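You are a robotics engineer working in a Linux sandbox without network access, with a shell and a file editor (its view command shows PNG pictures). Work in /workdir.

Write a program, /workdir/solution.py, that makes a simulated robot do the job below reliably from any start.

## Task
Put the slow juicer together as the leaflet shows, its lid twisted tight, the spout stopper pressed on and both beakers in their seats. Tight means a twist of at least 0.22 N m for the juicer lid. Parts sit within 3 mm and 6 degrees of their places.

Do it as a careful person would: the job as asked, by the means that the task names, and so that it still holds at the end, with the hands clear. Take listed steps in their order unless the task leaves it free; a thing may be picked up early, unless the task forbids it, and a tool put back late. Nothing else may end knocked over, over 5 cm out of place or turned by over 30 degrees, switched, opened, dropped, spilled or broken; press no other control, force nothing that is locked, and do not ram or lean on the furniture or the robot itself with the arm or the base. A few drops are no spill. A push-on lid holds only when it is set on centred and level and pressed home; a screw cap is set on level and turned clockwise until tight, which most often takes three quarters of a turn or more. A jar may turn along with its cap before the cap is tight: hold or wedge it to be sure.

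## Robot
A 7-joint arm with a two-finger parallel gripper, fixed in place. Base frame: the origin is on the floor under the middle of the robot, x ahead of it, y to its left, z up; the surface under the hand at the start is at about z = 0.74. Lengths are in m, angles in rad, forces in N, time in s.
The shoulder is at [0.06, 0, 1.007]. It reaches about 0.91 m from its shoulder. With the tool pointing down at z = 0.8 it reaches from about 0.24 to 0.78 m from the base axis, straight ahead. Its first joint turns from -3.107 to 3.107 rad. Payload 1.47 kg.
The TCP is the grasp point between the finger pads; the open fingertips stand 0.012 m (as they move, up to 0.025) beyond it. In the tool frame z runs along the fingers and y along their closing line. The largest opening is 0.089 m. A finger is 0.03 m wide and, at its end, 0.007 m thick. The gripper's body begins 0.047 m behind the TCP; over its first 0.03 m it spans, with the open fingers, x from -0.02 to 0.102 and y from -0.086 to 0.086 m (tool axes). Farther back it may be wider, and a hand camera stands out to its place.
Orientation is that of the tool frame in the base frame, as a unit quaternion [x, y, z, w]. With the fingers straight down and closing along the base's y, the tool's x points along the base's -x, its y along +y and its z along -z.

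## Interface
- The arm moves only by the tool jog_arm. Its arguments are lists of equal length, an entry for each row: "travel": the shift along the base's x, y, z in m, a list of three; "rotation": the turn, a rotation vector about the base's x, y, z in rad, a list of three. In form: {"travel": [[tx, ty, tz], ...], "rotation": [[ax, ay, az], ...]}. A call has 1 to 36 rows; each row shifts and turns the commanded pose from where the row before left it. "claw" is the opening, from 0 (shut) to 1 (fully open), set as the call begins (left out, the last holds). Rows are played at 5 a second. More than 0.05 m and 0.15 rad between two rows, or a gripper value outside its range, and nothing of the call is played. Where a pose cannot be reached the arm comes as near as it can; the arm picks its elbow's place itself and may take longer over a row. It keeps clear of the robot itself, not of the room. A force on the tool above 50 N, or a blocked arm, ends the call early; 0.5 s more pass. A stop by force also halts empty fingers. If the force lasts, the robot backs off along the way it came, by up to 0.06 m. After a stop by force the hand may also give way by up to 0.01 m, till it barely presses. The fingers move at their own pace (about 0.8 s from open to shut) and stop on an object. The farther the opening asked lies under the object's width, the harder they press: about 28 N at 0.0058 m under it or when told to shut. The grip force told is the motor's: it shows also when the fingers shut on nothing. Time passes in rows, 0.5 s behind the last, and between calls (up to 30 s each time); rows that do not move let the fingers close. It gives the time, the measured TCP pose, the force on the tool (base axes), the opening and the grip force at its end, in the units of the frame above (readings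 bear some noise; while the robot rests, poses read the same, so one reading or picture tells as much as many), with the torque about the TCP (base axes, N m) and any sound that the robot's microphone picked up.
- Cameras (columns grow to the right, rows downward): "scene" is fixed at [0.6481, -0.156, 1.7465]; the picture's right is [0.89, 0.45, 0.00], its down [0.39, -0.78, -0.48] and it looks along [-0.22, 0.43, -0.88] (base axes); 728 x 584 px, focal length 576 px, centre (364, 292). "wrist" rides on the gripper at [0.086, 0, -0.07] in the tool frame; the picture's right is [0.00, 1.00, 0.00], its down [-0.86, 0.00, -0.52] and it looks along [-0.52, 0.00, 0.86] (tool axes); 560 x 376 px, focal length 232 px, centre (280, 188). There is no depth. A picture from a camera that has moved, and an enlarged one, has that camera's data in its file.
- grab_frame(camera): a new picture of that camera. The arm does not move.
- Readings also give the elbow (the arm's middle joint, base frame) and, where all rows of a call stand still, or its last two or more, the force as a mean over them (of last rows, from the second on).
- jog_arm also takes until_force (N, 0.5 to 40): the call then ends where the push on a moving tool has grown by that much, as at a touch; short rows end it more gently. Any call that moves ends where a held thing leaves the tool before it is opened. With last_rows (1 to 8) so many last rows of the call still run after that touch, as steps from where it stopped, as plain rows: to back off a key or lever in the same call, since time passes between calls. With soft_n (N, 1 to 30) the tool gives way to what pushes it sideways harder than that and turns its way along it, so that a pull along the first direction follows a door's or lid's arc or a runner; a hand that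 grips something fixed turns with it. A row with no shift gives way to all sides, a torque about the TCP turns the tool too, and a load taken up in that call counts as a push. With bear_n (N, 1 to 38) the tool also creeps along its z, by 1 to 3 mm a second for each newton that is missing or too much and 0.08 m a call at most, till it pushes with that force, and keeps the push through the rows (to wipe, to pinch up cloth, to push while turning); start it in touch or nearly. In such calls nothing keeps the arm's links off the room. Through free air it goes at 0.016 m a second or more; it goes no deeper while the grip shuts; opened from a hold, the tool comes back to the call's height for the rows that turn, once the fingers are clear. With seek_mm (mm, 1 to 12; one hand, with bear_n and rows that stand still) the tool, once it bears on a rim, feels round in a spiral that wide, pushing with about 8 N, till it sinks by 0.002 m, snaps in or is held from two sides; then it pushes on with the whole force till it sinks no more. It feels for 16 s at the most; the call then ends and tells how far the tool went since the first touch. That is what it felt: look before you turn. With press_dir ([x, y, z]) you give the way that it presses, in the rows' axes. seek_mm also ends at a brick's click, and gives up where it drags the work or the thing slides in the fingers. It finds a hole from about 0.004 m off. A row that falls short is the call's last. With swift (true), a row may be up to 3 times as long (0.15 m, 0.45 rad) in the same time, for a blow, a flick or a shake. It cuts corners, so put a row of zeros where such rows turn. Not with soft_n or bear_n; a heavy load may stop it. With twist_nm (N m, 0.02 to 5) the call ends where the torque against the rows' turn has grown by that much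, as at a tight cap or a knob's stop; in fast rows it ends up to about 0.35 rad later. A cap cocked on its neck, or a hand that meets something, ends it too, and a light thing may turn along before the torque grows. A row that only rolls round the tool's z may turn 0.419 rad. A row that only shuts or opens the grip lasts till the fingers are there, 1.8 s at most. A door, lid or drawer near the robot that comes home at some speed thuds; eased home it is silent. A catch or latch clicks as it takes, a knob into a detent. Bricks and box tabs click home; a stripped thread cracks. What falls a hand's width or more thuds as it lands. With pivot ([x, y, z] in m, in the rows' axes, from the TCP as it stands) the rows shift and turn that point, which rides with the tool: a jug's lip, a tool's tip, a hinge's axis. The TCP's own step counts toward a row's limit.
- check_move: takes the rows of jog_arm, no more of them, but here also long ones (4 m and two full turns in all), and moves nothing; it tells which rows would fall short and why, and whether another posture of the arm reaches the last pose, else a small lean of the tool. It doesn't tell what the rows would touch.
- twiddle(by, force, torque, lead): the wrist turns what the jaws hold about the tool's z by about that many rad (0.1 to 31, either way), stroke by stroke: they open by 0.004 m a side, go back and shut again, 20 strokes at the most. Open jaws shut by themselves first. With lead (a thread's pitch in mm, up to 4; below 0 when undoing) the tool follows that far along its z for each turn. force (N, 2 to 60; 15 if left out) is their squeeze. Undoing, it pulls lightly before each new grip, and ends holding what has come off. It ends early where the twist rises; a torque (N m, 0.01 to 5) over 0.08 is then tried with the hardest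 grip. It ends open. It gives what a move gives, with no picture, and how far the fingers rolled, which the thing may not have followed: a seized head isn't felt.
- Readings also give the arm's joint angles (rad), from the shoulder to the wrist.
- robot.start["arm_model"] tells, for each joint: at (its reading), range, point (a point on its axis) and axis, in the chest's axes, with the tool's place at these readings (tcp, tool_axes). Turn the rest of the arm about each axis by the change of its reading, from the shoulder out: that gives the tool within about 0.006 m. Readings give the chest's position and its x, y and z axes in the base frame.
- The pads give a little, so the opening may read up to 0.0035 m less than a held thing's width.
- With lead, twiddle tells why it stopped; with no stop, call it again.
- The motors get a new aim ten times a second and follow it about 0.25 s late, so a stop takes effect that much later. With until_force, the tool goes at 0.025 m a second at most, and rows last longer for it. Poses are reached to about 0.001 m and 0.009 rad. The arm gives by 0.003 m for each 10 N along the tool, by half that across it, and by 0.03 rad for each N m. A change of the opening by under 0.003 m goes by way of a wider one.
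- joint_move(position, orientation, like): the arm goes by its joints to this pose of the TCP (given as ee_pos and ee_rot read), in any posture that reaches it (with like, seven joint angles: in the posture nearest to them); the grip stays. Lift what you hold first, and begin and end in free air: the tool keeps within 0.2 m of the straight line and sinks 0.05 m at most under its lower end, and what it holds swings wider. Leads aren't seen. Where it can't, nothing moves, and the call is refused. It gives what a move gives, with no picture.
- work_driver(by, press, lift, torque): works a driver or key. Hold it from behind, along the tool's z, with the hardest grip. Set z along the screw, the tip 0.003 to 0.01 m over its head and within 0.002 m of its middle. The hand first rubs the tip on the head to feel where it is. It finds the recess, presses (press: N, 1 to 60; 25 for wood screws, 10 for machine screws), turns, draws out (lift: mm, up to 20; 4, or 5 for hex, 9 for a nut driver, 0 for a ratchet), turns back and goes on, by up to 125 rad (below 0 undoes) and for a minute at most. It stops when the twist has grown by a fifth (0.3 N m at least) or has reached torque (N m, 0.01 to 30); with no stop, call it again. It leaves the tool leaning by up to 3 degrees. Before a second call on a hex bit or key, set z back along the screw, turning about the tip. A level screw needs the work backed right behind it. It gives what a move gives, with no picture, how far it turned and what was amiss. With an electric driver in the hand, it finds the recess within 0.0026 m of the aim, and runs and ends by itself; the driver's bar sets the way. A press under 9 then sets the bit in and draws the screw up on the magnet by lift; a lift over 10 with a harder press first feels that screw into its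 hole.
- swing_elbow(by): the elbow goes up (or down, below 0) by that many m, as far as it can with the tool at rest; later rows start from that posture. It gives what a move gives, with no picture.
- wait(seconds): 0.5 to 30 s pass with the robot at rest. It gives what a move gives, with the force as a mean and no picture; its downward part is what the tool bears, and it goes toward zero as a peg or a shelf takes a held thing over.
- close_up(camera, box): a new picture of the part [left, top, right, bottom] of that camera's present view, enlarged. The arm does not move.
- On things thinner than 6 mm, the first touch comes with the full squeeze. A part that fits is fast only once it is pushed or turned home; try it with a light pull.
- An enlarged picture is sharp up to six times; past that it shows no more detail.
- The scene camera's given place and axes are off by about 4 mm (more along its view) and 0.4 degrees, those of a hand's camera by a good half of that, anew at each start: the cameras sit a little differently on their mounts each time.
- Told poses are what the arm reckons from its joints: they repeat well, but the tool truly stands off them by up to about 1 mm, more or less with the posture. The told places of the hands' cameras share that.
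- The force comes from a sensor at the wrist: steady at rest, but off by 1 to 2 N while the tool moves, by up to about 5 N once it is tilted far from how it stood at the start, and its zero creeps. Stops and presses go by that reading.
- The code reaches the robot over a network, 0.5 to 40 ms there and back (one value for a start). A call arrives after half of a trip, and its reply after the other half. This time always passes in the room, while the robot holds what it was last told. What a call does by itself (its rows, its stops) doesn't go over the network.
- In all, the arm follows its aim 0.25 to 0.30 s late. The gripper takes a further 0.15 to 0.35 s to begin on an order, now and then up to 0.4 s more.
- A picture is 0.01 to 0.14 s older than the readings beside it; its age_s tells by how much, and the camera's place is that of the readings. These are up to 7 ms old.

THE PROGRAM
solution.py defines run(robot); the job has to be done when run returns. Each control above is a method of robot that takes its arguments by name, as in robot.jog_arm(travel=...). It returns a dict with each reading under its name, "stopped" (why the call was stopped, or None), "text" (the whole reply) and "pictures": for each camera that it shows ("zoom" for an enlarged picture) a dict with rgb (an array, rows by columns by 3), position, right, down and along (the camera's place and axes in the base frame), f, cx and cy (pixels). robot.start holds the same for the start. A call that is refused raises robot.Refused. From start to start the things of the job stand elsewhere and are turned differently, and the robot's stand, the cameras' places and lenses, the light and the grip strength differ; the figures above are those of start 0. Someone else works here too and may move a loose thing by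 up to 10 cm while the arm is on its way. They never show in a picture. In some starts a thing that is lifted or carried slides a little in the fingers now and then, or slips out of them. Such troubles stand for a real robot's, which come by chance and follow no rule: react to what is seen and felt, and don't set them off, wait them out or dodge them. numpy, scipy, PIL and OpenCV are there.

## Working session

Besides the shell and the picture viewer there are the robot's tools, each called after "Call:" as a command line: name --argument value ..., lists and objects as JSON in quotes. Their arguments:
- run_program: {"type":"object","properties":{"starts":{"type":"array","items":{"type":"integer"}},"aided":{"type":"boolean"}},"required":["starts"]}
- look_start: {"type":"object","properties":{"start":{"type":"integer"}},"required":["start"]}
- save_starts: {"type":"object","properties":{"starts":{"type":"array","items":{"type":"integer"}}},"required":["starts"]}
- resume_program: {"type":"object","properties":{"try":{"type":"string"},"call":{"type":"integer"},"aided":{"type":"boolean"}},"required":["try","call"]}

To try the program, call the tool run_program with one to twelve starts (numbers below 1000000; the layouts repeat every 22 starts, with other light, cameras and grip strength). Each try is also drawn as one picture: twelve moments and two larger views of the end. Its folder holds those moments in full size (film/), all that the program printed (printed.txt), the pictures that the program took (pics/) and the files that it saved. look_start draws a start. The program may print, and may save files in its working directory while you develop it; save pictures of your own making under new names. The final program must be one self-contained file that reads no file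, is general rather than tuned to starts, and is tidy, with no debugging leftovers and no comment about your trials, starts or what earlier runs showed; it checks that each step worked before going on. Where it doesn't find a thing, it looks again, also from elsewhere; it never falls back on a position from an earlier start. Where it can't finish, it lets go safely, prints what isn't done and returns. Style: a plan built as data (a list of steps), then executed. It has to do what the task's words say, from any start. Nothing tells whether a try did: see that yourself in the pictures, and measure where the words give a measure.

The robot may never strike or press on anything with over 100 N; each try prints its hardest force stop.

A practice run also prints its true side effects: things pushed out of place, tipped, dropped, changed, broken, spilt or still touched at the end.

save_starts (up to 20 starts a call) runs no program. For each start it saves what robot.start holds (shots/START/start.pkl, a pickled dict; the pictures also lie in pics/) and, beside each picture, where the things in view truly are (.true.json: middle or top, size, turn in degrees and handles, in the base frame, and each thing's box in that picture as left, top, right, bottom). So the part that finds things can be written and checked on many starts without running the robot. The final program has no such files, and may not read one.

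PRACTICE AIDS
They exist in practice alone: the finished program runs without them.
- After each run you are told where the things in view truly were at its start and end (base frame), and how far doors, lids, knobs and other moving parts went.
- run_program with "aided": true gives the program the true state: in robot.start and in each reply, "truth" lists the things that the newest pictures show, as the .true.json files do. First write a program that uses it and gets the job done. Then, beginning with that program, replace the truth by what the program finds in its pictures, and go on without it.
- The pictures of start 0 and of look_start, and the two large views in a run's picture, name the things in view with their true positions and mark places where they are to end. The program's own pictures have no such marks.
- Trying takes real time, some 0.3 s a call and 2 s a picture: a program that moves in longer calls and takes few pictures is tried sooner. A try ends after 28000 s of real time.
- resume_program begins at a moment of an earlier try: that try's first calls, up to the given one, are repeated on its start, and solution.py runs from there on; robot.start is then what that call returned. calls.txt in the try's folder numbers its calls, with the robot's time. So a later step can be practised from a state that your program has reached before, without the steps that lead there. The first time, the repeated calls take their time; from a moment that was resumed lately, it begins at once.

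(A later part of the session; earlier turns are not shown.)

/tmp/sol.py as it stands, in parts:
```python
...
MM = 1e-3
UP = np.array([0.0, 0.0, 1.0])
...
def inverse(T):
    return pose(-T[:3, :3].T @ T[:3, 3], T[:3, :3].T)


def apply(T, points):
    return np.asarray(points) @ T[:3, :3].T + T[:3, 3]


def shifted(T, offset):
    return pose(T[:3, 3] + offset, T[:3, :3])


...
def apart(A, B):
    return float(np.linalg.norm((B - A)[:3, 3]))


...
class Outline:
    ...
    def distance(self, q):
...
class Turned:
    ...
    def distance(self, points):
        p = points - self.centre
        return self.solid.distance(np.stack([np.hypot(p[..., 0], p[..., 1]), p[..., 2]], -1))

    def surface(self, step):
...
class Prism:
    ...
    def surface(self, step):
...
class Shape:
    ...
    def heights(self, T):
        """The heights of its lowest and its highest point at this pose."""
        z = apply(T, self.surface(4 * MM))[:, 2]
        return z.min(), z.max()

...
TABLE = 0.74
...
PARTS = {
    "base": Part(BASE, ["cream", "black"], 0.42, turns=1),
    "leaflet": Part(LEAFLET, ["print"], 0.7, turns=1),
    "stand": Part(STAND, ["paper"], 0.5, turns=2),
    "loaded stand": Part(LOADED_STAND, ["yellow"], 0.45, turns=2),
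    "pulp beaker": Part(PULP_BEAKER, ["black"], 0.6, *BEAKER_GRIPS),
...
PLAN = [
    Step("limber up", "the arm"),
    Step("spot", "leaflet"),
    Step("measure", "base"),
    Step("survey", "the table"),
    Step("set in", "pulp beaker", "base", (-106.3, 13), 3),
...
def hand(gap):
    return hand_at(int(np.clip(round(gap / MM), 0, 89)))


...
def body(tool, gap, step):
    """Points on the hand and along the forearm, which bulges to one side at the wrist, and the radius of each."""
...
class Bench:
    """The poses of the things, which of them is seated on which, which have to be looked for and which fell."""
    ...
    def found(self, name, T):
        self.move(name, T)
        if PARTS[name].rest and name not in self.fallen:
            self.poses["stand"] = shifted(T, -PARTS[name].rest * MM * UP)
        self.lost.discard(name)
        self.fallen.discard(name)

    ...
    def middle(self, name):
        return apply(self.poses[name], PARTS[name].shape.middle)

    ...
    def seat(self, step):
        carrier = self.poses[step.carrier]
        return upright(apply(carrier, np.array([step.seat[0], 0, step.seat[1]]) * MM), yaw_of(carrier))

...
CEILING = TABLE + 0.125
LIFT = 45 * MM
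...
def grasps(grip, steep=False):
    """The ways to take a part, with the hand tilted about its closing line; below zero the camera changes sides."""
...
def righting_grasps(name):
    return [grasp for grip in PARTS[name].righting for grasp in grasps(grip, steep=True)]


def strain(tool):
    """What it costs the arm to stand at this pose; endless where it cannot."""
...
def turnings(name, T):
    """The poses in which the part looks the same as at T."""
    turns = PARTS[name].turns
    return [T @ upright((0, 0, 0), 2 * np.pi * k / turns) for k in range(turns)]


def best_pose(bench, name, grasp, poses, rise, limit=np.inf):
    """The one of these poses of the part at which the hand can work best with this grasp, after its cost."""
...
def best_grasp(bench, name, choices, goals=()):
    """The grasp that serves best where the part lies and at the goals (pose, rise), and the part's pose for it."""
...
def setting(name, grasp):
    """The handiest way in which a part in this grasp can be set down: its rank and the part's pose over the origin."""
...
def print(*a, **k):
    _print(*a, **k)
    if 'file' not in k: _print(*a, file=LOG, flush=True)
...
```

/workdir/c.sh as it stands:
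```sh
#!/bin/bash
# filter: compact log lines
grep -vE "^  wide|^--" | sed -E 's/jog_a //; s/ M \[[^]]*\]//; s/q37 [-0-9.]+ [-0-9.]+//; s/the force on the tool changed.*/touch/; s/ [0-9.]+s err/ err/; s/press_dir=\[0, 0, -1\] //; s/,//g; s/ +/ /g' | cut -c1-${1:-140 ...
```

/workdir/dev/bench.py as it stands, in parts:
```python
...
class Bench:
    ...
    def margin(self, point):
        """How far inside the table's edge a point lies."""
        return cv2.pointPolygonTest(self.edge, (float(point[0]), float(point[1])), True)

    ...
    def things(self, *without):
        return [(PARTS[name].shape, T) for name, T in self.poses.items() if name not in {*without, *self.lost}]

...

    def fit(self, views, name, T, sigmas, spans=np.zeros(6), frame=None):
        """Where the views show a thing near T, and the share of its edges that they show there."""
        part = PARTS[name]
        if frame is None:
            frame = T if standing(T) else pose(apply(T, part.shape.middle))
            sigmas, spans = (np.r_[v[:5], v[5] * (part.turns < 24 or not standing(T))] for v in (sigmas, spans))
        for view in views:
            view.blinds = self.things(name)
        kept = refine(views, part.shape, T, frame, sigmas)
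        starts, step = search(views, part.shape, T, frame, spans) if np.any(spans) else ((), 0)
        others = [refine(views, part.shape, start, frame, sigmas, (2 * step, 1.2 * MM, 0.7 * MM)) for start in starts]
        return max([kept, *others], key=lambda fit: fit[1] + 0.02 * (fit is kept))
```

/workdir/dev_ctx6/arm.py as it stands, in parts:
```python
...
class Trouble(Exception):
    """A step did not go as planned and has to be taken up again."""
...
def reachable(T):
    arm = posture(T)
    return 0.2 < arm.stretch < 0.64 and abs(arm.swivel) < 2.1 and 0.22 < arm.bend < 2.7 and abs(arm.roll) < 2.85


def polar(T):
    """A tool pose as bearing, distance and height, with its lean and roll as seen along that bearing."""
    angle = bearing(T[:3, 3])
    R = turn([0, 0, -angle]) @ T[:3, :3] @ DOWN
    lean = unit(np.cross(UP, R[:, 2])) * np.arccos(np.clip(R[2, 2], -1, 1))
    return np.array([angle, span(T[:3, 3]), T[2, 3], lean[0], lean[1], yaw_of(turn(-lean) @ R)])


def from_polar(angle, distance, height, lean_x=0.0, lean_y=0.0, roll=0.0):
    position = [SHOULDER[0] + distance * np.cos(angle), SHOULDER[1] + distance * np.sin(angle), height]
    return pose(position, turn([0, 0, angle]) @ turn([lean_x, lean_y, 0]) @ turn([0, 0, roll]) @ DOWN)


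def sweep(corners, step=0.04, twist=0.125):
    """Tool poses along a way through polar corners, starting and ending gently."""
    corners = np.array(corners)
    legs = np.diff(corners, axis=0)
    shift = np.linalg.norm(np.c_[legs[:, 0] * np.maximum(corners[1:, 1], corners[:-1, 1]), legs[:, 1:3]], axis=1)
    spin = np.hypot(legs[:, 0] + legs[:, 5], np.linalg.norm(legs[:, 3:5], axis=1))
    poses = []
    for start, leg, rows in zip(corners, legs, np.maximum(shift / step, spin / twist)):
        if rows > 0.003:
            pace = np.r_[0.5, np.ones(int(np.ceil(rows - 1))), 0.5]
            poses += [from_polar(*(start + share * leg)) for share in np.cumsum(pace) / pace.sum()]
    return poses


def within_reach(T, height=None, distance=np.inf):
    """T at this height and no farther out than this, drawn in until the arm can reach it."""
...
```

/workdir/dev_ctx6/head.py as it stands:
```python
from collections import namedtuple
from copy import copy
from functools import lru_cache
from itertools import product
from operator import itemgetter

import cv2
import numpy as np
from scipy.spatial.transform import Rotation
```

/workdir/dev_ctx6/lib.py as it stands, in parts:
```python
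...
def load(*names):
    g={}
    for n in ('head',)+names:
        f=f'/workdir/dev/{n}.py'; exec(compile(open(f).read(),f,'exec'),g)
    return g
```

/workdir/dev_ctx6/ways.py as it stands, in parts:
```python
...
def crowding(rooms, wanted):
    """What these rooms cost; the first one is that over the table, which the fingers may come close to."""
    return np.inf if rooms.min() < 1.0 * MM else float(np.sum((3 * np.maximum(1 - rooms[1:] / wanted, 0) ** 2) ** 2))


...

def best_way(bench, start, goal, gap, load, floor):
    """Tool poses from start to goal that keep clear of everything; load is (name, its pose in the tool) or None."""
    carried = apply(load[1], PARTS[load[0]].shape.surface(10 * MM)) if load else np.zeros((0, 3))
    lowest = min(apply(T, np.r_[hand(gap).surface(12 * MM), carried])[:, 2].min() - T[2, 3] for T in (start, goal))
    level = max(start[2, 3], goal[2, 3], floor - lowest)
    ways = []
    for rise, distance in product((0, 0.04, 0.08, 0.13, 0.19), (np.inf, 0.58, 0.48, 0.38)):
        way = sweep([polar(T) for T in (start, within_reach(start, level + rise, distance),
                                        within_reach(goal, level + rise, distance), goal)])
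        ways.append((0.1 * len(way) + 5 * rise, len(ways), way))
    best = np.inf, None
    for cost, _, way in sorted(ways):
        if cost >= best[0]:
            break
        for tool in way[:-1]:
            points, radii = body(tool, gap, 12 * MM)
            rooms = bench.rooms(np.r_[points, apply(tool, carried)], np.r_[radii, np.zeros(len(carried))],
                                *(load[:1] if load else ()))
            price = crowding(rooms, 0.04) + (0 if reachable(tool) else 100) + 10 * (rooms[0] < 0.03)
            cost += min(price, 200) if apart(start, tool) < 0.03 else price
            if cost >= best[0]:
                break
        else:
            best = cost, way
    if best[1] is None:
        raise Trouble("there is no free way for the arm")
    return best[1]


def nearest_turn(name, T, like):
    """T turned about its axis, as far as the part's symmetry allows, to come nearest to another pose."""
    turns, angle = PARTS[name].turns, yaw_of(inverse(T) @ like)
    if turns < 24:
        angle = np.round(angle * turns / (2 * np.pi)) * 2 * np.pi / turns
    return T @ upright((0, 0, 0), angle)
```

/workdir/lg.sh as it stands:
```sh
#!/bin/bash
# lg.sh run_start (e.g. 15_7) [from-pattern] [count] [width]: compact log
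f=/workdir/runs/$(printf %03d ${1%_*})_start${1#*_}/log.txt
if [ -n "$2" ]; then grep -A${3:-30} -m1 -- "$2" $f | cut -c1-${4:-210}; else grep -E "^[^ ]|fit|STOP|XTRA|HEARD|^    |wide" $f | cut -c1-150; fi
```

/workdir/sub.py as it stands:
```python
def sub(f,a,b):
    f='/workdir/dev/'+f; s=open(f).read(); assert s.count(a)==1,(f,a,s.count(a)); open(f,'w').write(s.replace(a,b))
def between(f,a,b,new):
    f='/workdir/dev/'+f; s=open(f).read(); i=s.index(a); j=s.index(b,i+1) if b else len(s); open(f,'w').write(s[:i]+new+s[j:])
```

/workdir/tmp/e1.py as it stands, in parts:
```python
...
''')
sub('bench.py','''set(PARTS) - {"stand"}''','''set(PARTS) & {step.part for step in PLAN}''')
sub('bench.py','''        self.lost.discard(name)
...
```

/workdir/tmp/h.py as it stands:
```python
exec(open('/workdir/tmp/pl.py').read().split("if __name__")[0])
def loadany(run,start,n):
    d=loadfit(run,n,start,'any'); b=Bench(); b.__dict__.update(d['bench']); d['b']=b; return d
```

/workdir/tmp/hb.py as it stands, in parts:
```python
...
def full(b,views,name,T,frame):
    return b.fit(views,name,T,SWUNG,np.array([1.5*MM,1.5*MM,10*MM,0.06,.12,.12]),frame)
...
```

View /workdir/tmp/o.png

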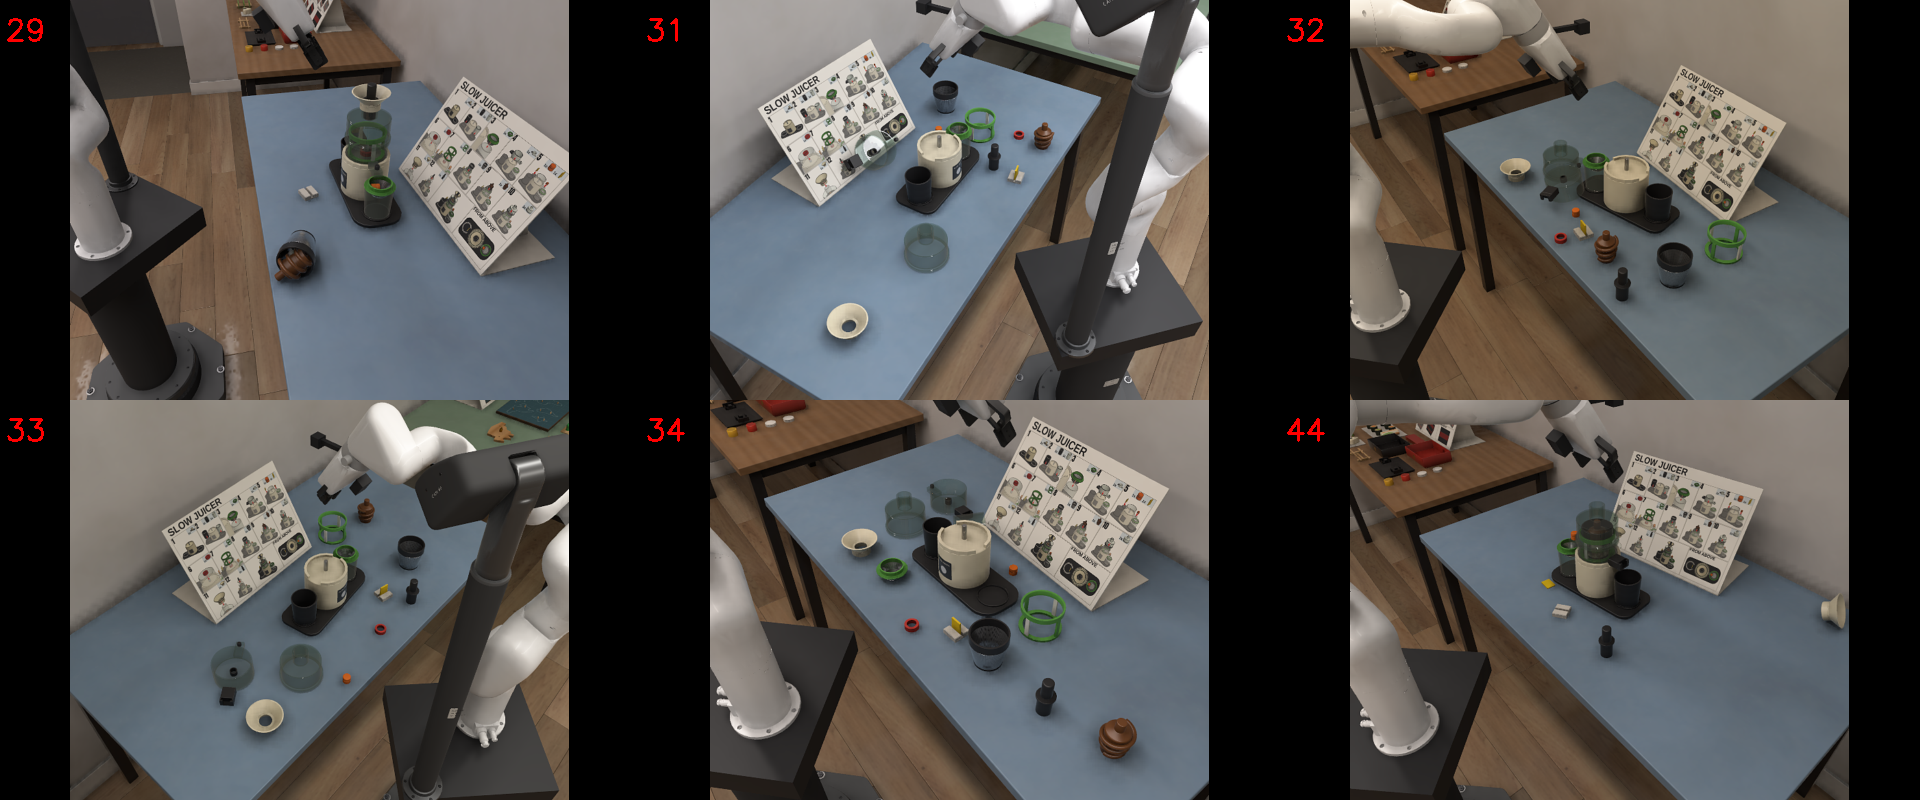

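```bash
cd /workdir && cat > tmp/why.py <<'EOF'
exec(open('/workdir/tmp/h.py').read())
import collections
def case(r,s,n):
    d=loadany(r,s,n); b=d['b']; name=d['name']; b.found(name,d['T2']); return b,name
if __name__=='__main__':
  for a in sys.argv[1:]:
    r,s,n=map(int,a.split('_')); b,name=case(r,s,n); why=collections.Counter()
    for g in [*grasps(PARTS[name].grip),*righting_grasps(name)]:
        for T in turnings(name,b.poses[name]):
            tool=T@g.pose
            if hand(g.opening).heights(tool)[0]<=TABLE: continue
            if not np.isfinite(max(strain(tool),strain(shifted(tool,LIFT*UP)))): why['strain']+=1; continue
            pts,rad=body(tool,g.opening,5*MM)
            hit=[o for o in b.poses if o!=name and (PARTS[o].shape.distance(apply(inverse(b.poses[o]),pts))-rad).min()<1*MM]
            why[str(hit)+f' set{setting(name,g)[0]}'+(' low' if (pts[:,2]-rad).min()<TABLE+.5*MM else '')]+=1
    print(a,name,(b.middle(name)*1e3).round(),'axis',b.poses[name][:3,2],dict(why))
EOF
python tmp/why.py 22_34_50 22_44_100 22_29_77 22_32_76 22_28_159; ./lg.sh 22_28 "any159" 12 | ./c.sh 150
```

```text
22_34_50 juice beaker [366. 591. 774.] axis [0.97 0.22 0.05] {'strain': 63, "['leaflet'] set0": 1, "['pulp beaker', 'lid'] set1": 14, "['base', 'pulp beaker', 'lid'] set1": 2, "['base', 'pulp beaker'] set1": 2, "['pulp beaker', 'bowl', 'lid'] set1": 2, "['pulp beaker'] set1": 4, "['bowl', 'lid'] set1": 1, "['bowl'] set1": 1}
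22_44_100 gate [262. 493. 742.] axis [ 0.65 -0.76  0.  ] {"['base', 'bowl'] set0": 5, "['base', 'bowl', 'stand'] set0": 1, 'strain': 1, "['base', 'sieve', 'bowl', 'juice beaker'] set0": 2}
22_29_77 stopper [546. 426. 829.] axis [ 0.78  0.63 -0.02] {'strain': 413, "['juice beaker', 'sieve', 'bowl'] set1": 18, "['base', 'juice beaker', 'sieve', 'bowl'] set1": 29, "['juice beaker', 'sieve', 'basket'] set1": 6, "['juice beaker', 'sieve'] set1": 2}
22_32_76 bowl [360. 503. 774.] axis [ 0.14  0.03 -0.99] {}
22_28_159 hopper [-73. 632. 760.] axis [ 0. -0. -1.] {'[] set3': 89, 'strain': 124, '[] set2': 18, '[] set1': 9}
 any159 hopper merit 1.52 at [-73. 632. 20.] tilt 180.0 err [-0.5 0.6 0. ] true tilt 180
 #440 t=839.2 n=11 claw=0.70 [-84.5 627.4 903.7] F [0.6 0.8 -0.1] gap 62.0 0.0 
 fit160 hopper 0.56 d [-0.8 -0.1 -0.1] [0.0 -0.0 0.0] at [-73.2 631.3 40.1] err [-1.2 0.3 0.1] tilt 180/180.0
 #443 t=845.7 n=6 until_force=8 [-103.9 620.8 812.7] F [0.9 0.3 0.3] gap 62.0 0.0 
 fit161 hopper 0.81 d [-0.6 -0.1 0.0] [0.0 -0.0 0.0] at [-73.1 631.4 40.0] err [-1.1 0.4 -0.0] tilt 180/180.0
 #446 t=847.7 n=1 [-98.8 623.0 807.1] F [0.9 0.5 -0.4] gap 62.0 0.0 
 #447 t=849.2 n=5 until_force=5 [-84.1 627.2 794.0] F [0.5 0.6 -0.1] gap 62.0 0.1 
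 #448 t=850.9 n=1 claw=0.00 [-83.6 627.3 794.1] F [1.1 0.6 -0.2] gap 48.8 28.1 
 #449 t=852.3 n=4 [-83.7 627.1 838.4] F [1.4 0.5 -0.5] gap 48.8 27.5 
set in hopper: there is no free place for the hopper
set in hopper: there is no free place for the hopper
set in hopper: the hopper cannot be brought to its seat in this grasp
set in hopper: there is no free place for the hopper
```

```bash
cd /workdir && cat > tmp/e3.py <<'EOF'
from sub import *
sub('arm.py','''            pace = np.r_[0.5, np.ones(int(np.ceil(rows - 1))), 0.5]
''','''            pace = np.r_[0.5, np.ones(int(np.ceil(rows - 1))), 0.5] if rows > 1 else np.ones(1)
''')
sub('bench.py','''    def fit(self''','''    def relief(self, margin, *without):
        """A function that gives the height of what stands within this margin of each point."""
        heights, cell = np.full((320, 320), TABLE, np.float32), 5 * MM

        def cells(points):
            return tuple(np.clip((points[:, :2] + 0.4) / cell, 0, 319).astype(int).T)

        for shape, T in self.things(*without):
            points = apply(T, shape.surface(cell))
            np.maximum.at(heights, cells(points), points[:, 2])
        heights = cv2.dilate(heights, cv2.getStructuringElement(cv2.MORPH_ELLIPSE, (2 * int(margin / cell) + 1,) * 2))
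        return lambda points: heights[cells(points)]

    def fit(self''')
between('ways.py','def best_way(','def nearest_turn(','''def high_ways(start, goal, skin, floor):
    """Ways on which the points of the skin stay over the floor: up, across and down again."""
    level = max(start[2, 3], goal[2, 3], *(floor + T[2, 3] - apply(T, skin)[:, 2].min() for T in (start, goal)))
    for rise, distance in product((0, 0.04, 0.08, 0.13, 0.19), (np.inf, 0.58, 0.48, 0.38)):
        yield 5 * rise, [start, *(within_reach(T, level + rise, distance) for T in (start, goal)), goal]


def low_ways(start, goal, skin, relief):
    """Bowed ways on which the points of the skin follow the relief, so that a load has little height to fall from."""
    first, last = polar(start), polar(goal)
    side = np.cross(UP, (goal - start)[:3, 3])
    shares = np.linspace(0, 1, int(max(apart(start, goal) / 0.025, abs(last - first)[3:].max() / 0.09)) + 2)
    for bow in np.linspace(-0.5, 0.5, 11):
        line = [shifted(from_polar(*(first + s * (last - first))), bow * np.sin(np.pi * s) * side) for s in shares]
        heights = [T[2, 3] + np.max(np.maximum(relief(points) + 0.025, TABLE + LIFT) - points[:, 2])
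                   for T in line for points in [apply(T, skin)]]
        yield 0, [start, *(within_reach(T, h) for T, h in zip(line, maximum_filter1d(heights, 3))), goal]


def best_way(bench, start, goal, gap, load, floor):
    """Tool poses from start to goal that keep clear of everything; load is (name, its pose in the tool) or None."""
    carried = apply(load[1], PARTS[load[0]].shape.surface(10 * MM)) if load else np.zeros((0, 3))
    skin, without = np.r_[hand(gap).surface(12 * MM), carried], load[:1] if load else ()
    routes = list(high_ways(start, goal, skin, floor))
    if load and floor > TABLE:
        relief = bench.relief(0.03, *without)
        routes += low_ways(start, goal, skin, relief)

    def risk(tool):
        """What it would cost to lose the load here: from a height, over other things or near the table's edge."""
        points = apply(tool, carried)
        return (8 * (points[:, 2].min() - TABLE) + 0.7 * np.mean(relief(points) > TABLE + 0.02)
                + 3 * max(1 - bench.margin(points.mean(0)) / 0.12, 0))

    ways = []
    for cost, corners in routes:
        way = sweep([polar(T) for T in corners])
        ways.append((cost + 0.1 * len(way) + (sum(map(risk, way)) if load and floor > TABLE else 0), way))
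    best = np.inf, None
    for cost, way in sorted(ways, key=itemgetter(0)):
        if cost >= best[0]:
            break
        for tool in way[:-1]:
            points, radii = body(tool, gap, 12 * MM)
            rooms = bench.rooms(np.r_[points, apply(tool, carried)], np.r_[radii, np.zeros(len(carried))], *without)
            price = crowding(rooms, 0.04) + (0 if reachable(tool) else 100) + 10 * (rooms[0] < 0.03)
            cost += min(price, 200) if apart(start, tool) < 0.03 else price
            if cost >= best[0]:
                break
        else:
            best = cost, way
    if best[1] is None:
        raise Trouble("there is no free way for the arm")
    return best[1]


''')
sub('head.py','from scipy.spatial','from scipy.ndimage import maximum_filter1d\nfrom scipy.spatial')
EOF
PYTHONPATH=. python tmp/e3.py; cat tmp/pl.py | head -50
```

```text
import os,time; os.environ['MODS']='geom vision parts plan arm bench hunt ways job'
exec(open('/workdir/dev/off.py').read())
TRUE = {'juicer base':'base','juice beaker':'juice beaker','pulp beaker':'pulp beaker','juice sieve':'sieve','juicer bowl':'bowl','pulp gate':'gate','sealing ring':'ring','wiper cage':'cage','strainer basket':'basket','juicer auger':'auger','feed hopper':'hopper','food pusher':'pusher','spout stopper':'stopper','juicer lid':'lid','small drying stand':'stand','slow juicer leaflet':'leaflet'}
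def truth(s):
    P={}
    for cam in ('scene','wrist'):
        for e in json.load(open(f'shots/{s}/pics/000_{cam}.true.json'))['things']:
            if e['name'] in TRUE: P[TRUE[e['name']]]=upright(list(e['centre'][:2]) + [e['foot_top_z'][0]], np.radians(e['yaw'] + 90 * (e['name'] in ('pulp gate', 'small drying stand'))))
    return P
if __name__=='__main__':
  for s in map(int,sys.argv[1:]):
    b=Bench(); b.poses=truth(s); print('start',s,'missing',set(PARTS)-set(b.poses),'base',round(span(b.poses['base'][:3,3]),2)); out=[]; t=time.time()
    for st in PLAN:
        if st.carrier is None: continue
        c=b.poses[st.carrier]; seat=upright(apply(c,np.array([st.seat[0],0,st.seat[1]])*MM),yaw_of(c))
        if st.part in b.poses:
            cost,g,T=best_grasp(b,st.part,seat,st.entry*MM+5*MM)
            out.append(f"{st.part[:7]}@{span(b.poses[st.part][:3,3]):.2f}:"+(f"{np.degrees(g.tilt):.0f}/{cost:.1f}" if g else 'NONE'))
        b.poses[st.part]=seat; b.carriers[st.part]=st.carrier
    print('  ',' '.join(out),f'{time.time()-t:.0f}s')
```

```bash
cd /workdir && cat > tmp/lw.py <<'EOF'
exec(open('/workdir/tmp/h.py').read())
def state(r,s,k):
    b=Bench(); b.__dict__.update(pickle.load(open(f'runs/{r:03d}_start{s}/state{k}.pkl','rb'))['bench']); return b
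def px(p): return np.int32(np.c_[(0.95-np.atleast_2d(p)[:,1])*380,(0.95-np.atleast_2d(p)[:,0])*380])
if __name__=='__main__':
  r,s=map(int,sys.argv[1].split('_')); ims=[]
  for k in (4,5,6,7,8,9,10,11,12,13,14,16,17):
    b=state(r,s,k); st=PLAN[k]; name=st.part; rise=st.entry*MM+5*MM
    g,T=best_grasp(b,name,grasps(PARTS[name].grip),[(b.seat(st),rise)])
    if g is None: continue
    start=shifted(T@g.pose,LIFT*UP); ih=inverse(g.pose)
    _,home=best_pose(b,name,g,turnings(name,b.seat(st)),rise); tool=home@g.pose
    pts=np.r_[hand(0).surface(12*MM),apply(ih,PARTS[name].shape.surface(10*MM))]
    goal=within_reach(tool,tool[2,3]+max(home[2,3]+rise+0.02,TABLE+0.1)-apply(tool,pts)[:,2].min())
    t=time.time(); way=best_way(b,start,goal,g.width,(name,ih),CEILING); t=time.time()-t
    h=[(PARTS[name].shape.heights(w@ih)[0]-TABLE)*1e3 for w in way]
    print(name,f'{t:.1f}s',len(way),' '.join(f'{x:.0f}' for x in h))
    im=np.full((400,420,3),255,np.uint8); cv2.polylines(im,[px(b.edge)],True,(200,0,0))
    for sh,P in b.things():
        cv2.fillConvexPoly(im,cv2.convexHull(px(apply(P,sh.surface(8*MM)))),(170,170,170))
    for w,x in zip(way,h): cv2.circle(im,tuple(map(int,px((w@ih)[:3,3])[0])),3,(0,int(max(0,255-x*1.3)),int(min(255,x*1.3))),-1)
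    cv2.putText(im,name,(5,390),0,0.6,(0,0,0),1); ims.append(im)
  ims+= [ims[0]*0]*(15-len(ims)); cv2.imwrite('tmp/o.png',np.vstack([np.hstack(ims[i:i+5]) for i in (0,5,10)]))
EOF
python tmp/lw.py 21_23
```

```text
pulp beaker 0.2s 22 45 45 45 45 45 45 62 97 131 149 149 149 176 176 176 176 176 176 149 136 112 100
juice beaker 0.5s 34 46 55 71 79 79 79 80 80 79 79 79 70 53 45 50 54 54 54 54 70 100 131 146 147 148 148 148 149 149 149 149 137 112 100
sieve 0.1s 15 45 45 45 70 85 115 130 142 149 149 149 149 149 149 118
bowl 0.2s 17 45 45 45 45 51 59 59 74 104 134 149 149 176 176 176 176 176
stopper 0.2s 24 50 76 97 119 141 154 162 167 167 167 167 162 155 145 106 109 126 150 161 190 195 195 195 166
gate 0.1s 19 45 45 74 76 105 116 138 149 174 194 194 194 194 194 194 194 194 194 161
ring 0.2s 12 60 90 120 150 180 195 195 195 195 195 195 195
cage 0.2s 16 64 101 139 176 195 195 195 195 195 195 195 195 195 195 195 195
basket 0.2s 16 52 59 59 59 85 97 122 134 153 191 210 210 210 210 210 210
auger 0.2s 25 45 45 45 45 45 45 45 45 45 45 45 59 88 117 131 141 160 170 189 198 217 226 226 226 226
lid 0.2s 20 45 45 45 63 100 118 118 118 129 150 161 179 194 227 243 243 243 243 243 243
hopper 0.3s 23 45 45 45 45 56 79 92 120 133 160 187 210 233 253 253 253 268 287 287 287 287 287 287
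pusher 0.3s 31 45 45 45 45 45 45 45 45 45 45 45 45 45 45 68 83 114 144 159 179 193 223 252 267 278 301 312 312 312 312 313
```

View /workdir/tmp/o.png

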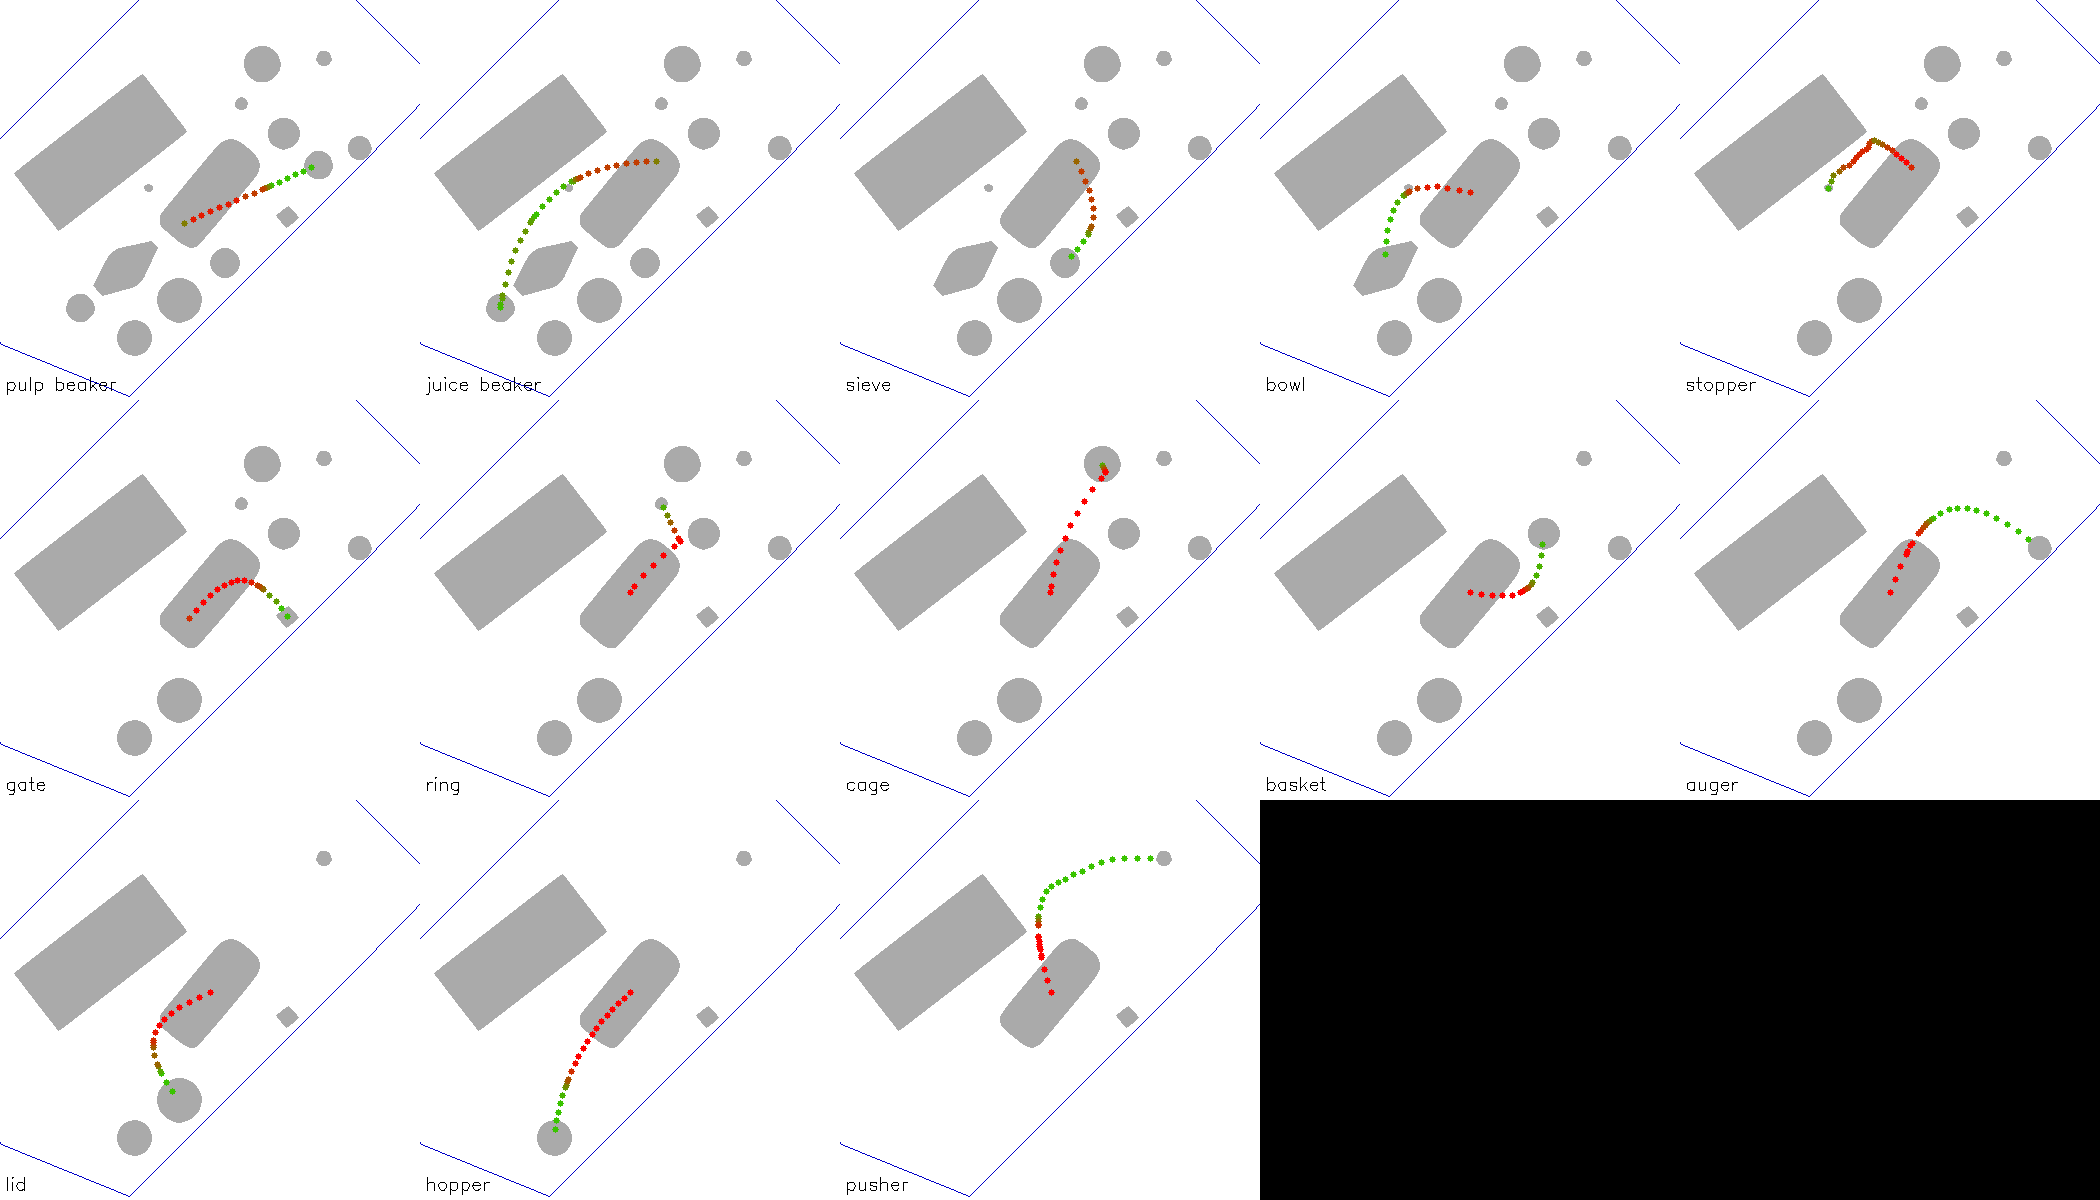

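```bash
cd /workdir && grep -n -A22 -m1 "could not be picked up" runs/022_start33/log.txt | tail -1 | cut -c1-80; grep -B26 -m1 "does not go into" runs/022_start33/log.txt | ./c.sh 165; grep "any.* bowl" runs/022_start33/log.txt | awk '$4=="merit" && $5>0.8' | cut -c1-120 | head -20
```

```text
1518-  #2584 jog_a t=6758.1 n=1  [181.5, 627.7, 825.3] F [-1.4, -1.1, -1.0] M [0
 #2586 t=6761.8 n=1 claw=0.00 [181.7 628.0 790.9] F [-1.5 -1.4 -1.3] gap 6.1 27.5 
 #2587 t=6763.1 n=4 [181.6 627.7 835.9] F [-1.4 -1.3 -3.0] gap 5.8 27.6 
 #2588 t=6766.8 n=15 [435.0 363.8 966.7] F [-1.1 -1.2 -3.0] gap 5.8 27.2 
 fit287 bowl 0.33 d [0.1 0.1 0.2] [0.2 -0.2 0.0] at [482.3 344.1 174.9] err [2.0 0.0 -0.6] tilt 0/0.4 yaw -69.0/-37.9
 fit288 bowl 0.33 d [-0.0 0.0 -0.0] [0.0 0.0 -0.0] at [482.3 344.1 174.9] err [2.0 0.0 -0.6] tilt 0/0.4 yaw -69.0/-37.8
 fit289 base 0.58 d [0.5 0.6 0.3] [-0.0 0.0 0.1] at [482.6 344.3 -0.3] err [0.6 0.3 0.2] tilt 0/0.0 yaw -38.0/-37.7
 #2591 t=6776.0 n=8 until_force=8 [434.9 364.0 946.4] F [-1.3 -1.2 -2.8] gap 5.8 28.1 
 fit290 bowl 0.33 d [-0.0 -0.1 -0.0] [0.0 0.1 -0.1] at [482.4 344.4 155.7] err [1.9 0.0 0.2] tilt 0/0.4 yaw -69.0/-37.8
 fit291 bowl 0.33 d [-0.0 -0.0 -0.0] [0.0 0.0 -0.1] at [482.3 344.5 155.8] err [1.8 0.1 0.3] tilt 0/0.4 yaw -69.0/-37.7
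 fit292 base 0.61 d [-0.1 -0.1 0.5] [-0.1 0.0 0.0] at [482.5 344.3 0.2] err [0.6 0.4 0.7] tilt 0/0.1 yaw -38.0/-37.7
 #2594 t=6779.7 n=1 [435.7 364.0 947.2] F [-1.1 -1.0 -2.9] gap 5.8 27.3 
 #2595 t=6783.6 n=20 until_force=4 [435.9 364.6 913.9] F [-1.7 -1.9 -1.1] gap 5.8 27.5 STOP row 17: touch
 lowered 7.64
 fit293 bowl 0.35 d [-0.0 0.0 -0.1] [-0.0 -0.1 0.0] at [483.5 345.0 123.2] err [2.0 -0.2 -0.3] tilt 0/0.2 yaw -69.0/-37.8
 fit294 bowl 0.35 d [0.0 0.0 0.0] [-0.0 -0.0 0.0] at [483.5 344.9 123.2] err [2.0 -0.2 -0.3] tilt 0/0.3 yaw -69.0/-37.8
 #2598 t=6792.9 n=32 bear_n=3 [435.8 364.3 913.9] F [-1.7 -0.7 1.3] gap 5.8 27.4 
 #2599 t=6794.0 n=7 until_force=4 [435.7 364.2 913.8] F [-1.5 -1.4 -0.1] gap 5.8 27.0 STOP row 3: touch
 lowered 7.68
 fit295 bowl 0.34 d [-0.0 -0.0 -0.0] [-0.1 0.1 -0.1] at [483.0 344.7 122.9] err [1.5 0.5 -0.6] tilt 0/0.4 yaw -69.0/-37.7
 fit296 bowl 0.35 d [-0.0 -0.0 0.0] [-0.0 0.0 -0.0] at [483.1 344.7 122.9] err [1.5 0.4 -0.6] tilt 0/0.4 yaw -69.0/-37.7
 #2602 t=6803.4 n=32 bear_n=3 [435.5 364.2 913.7] F [-0.4 -1.4 1.5] gap 5.8 27.9 
 #2603 t=6804.5 n=7 until_force=4 [435.3 364.1 913.8] F [-1.5 -1.6 0.1] gap 5.8 27.1 STOP row 3: touch
 lowered 7.91
 fit297 bowl 0.34 d [-0.1 0.0 -0.0] [-0.0 -0.0 -0.1] at [482.8 344.6 122.9] err [1.1 0.4 -0.6] tilt 0/0.5 yaw -69.0/-37.6
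 fit298 bowl 0.34 d [-0.1 0.0 0.1] [-0.0 -0.0 -0.1] at [482.8 344.6 122.9] err [1.2 0.4 -0.6] tilt 0/0.5 yaw -69.0/-37.6
 #2606 t=6813.9 n=32 bear_n=3 [435.4 364.4 913.9] F [-1.1 -1.3 1.7] gap 5.8 27.4 
set in bowl: the bowl does not go into its seat
```

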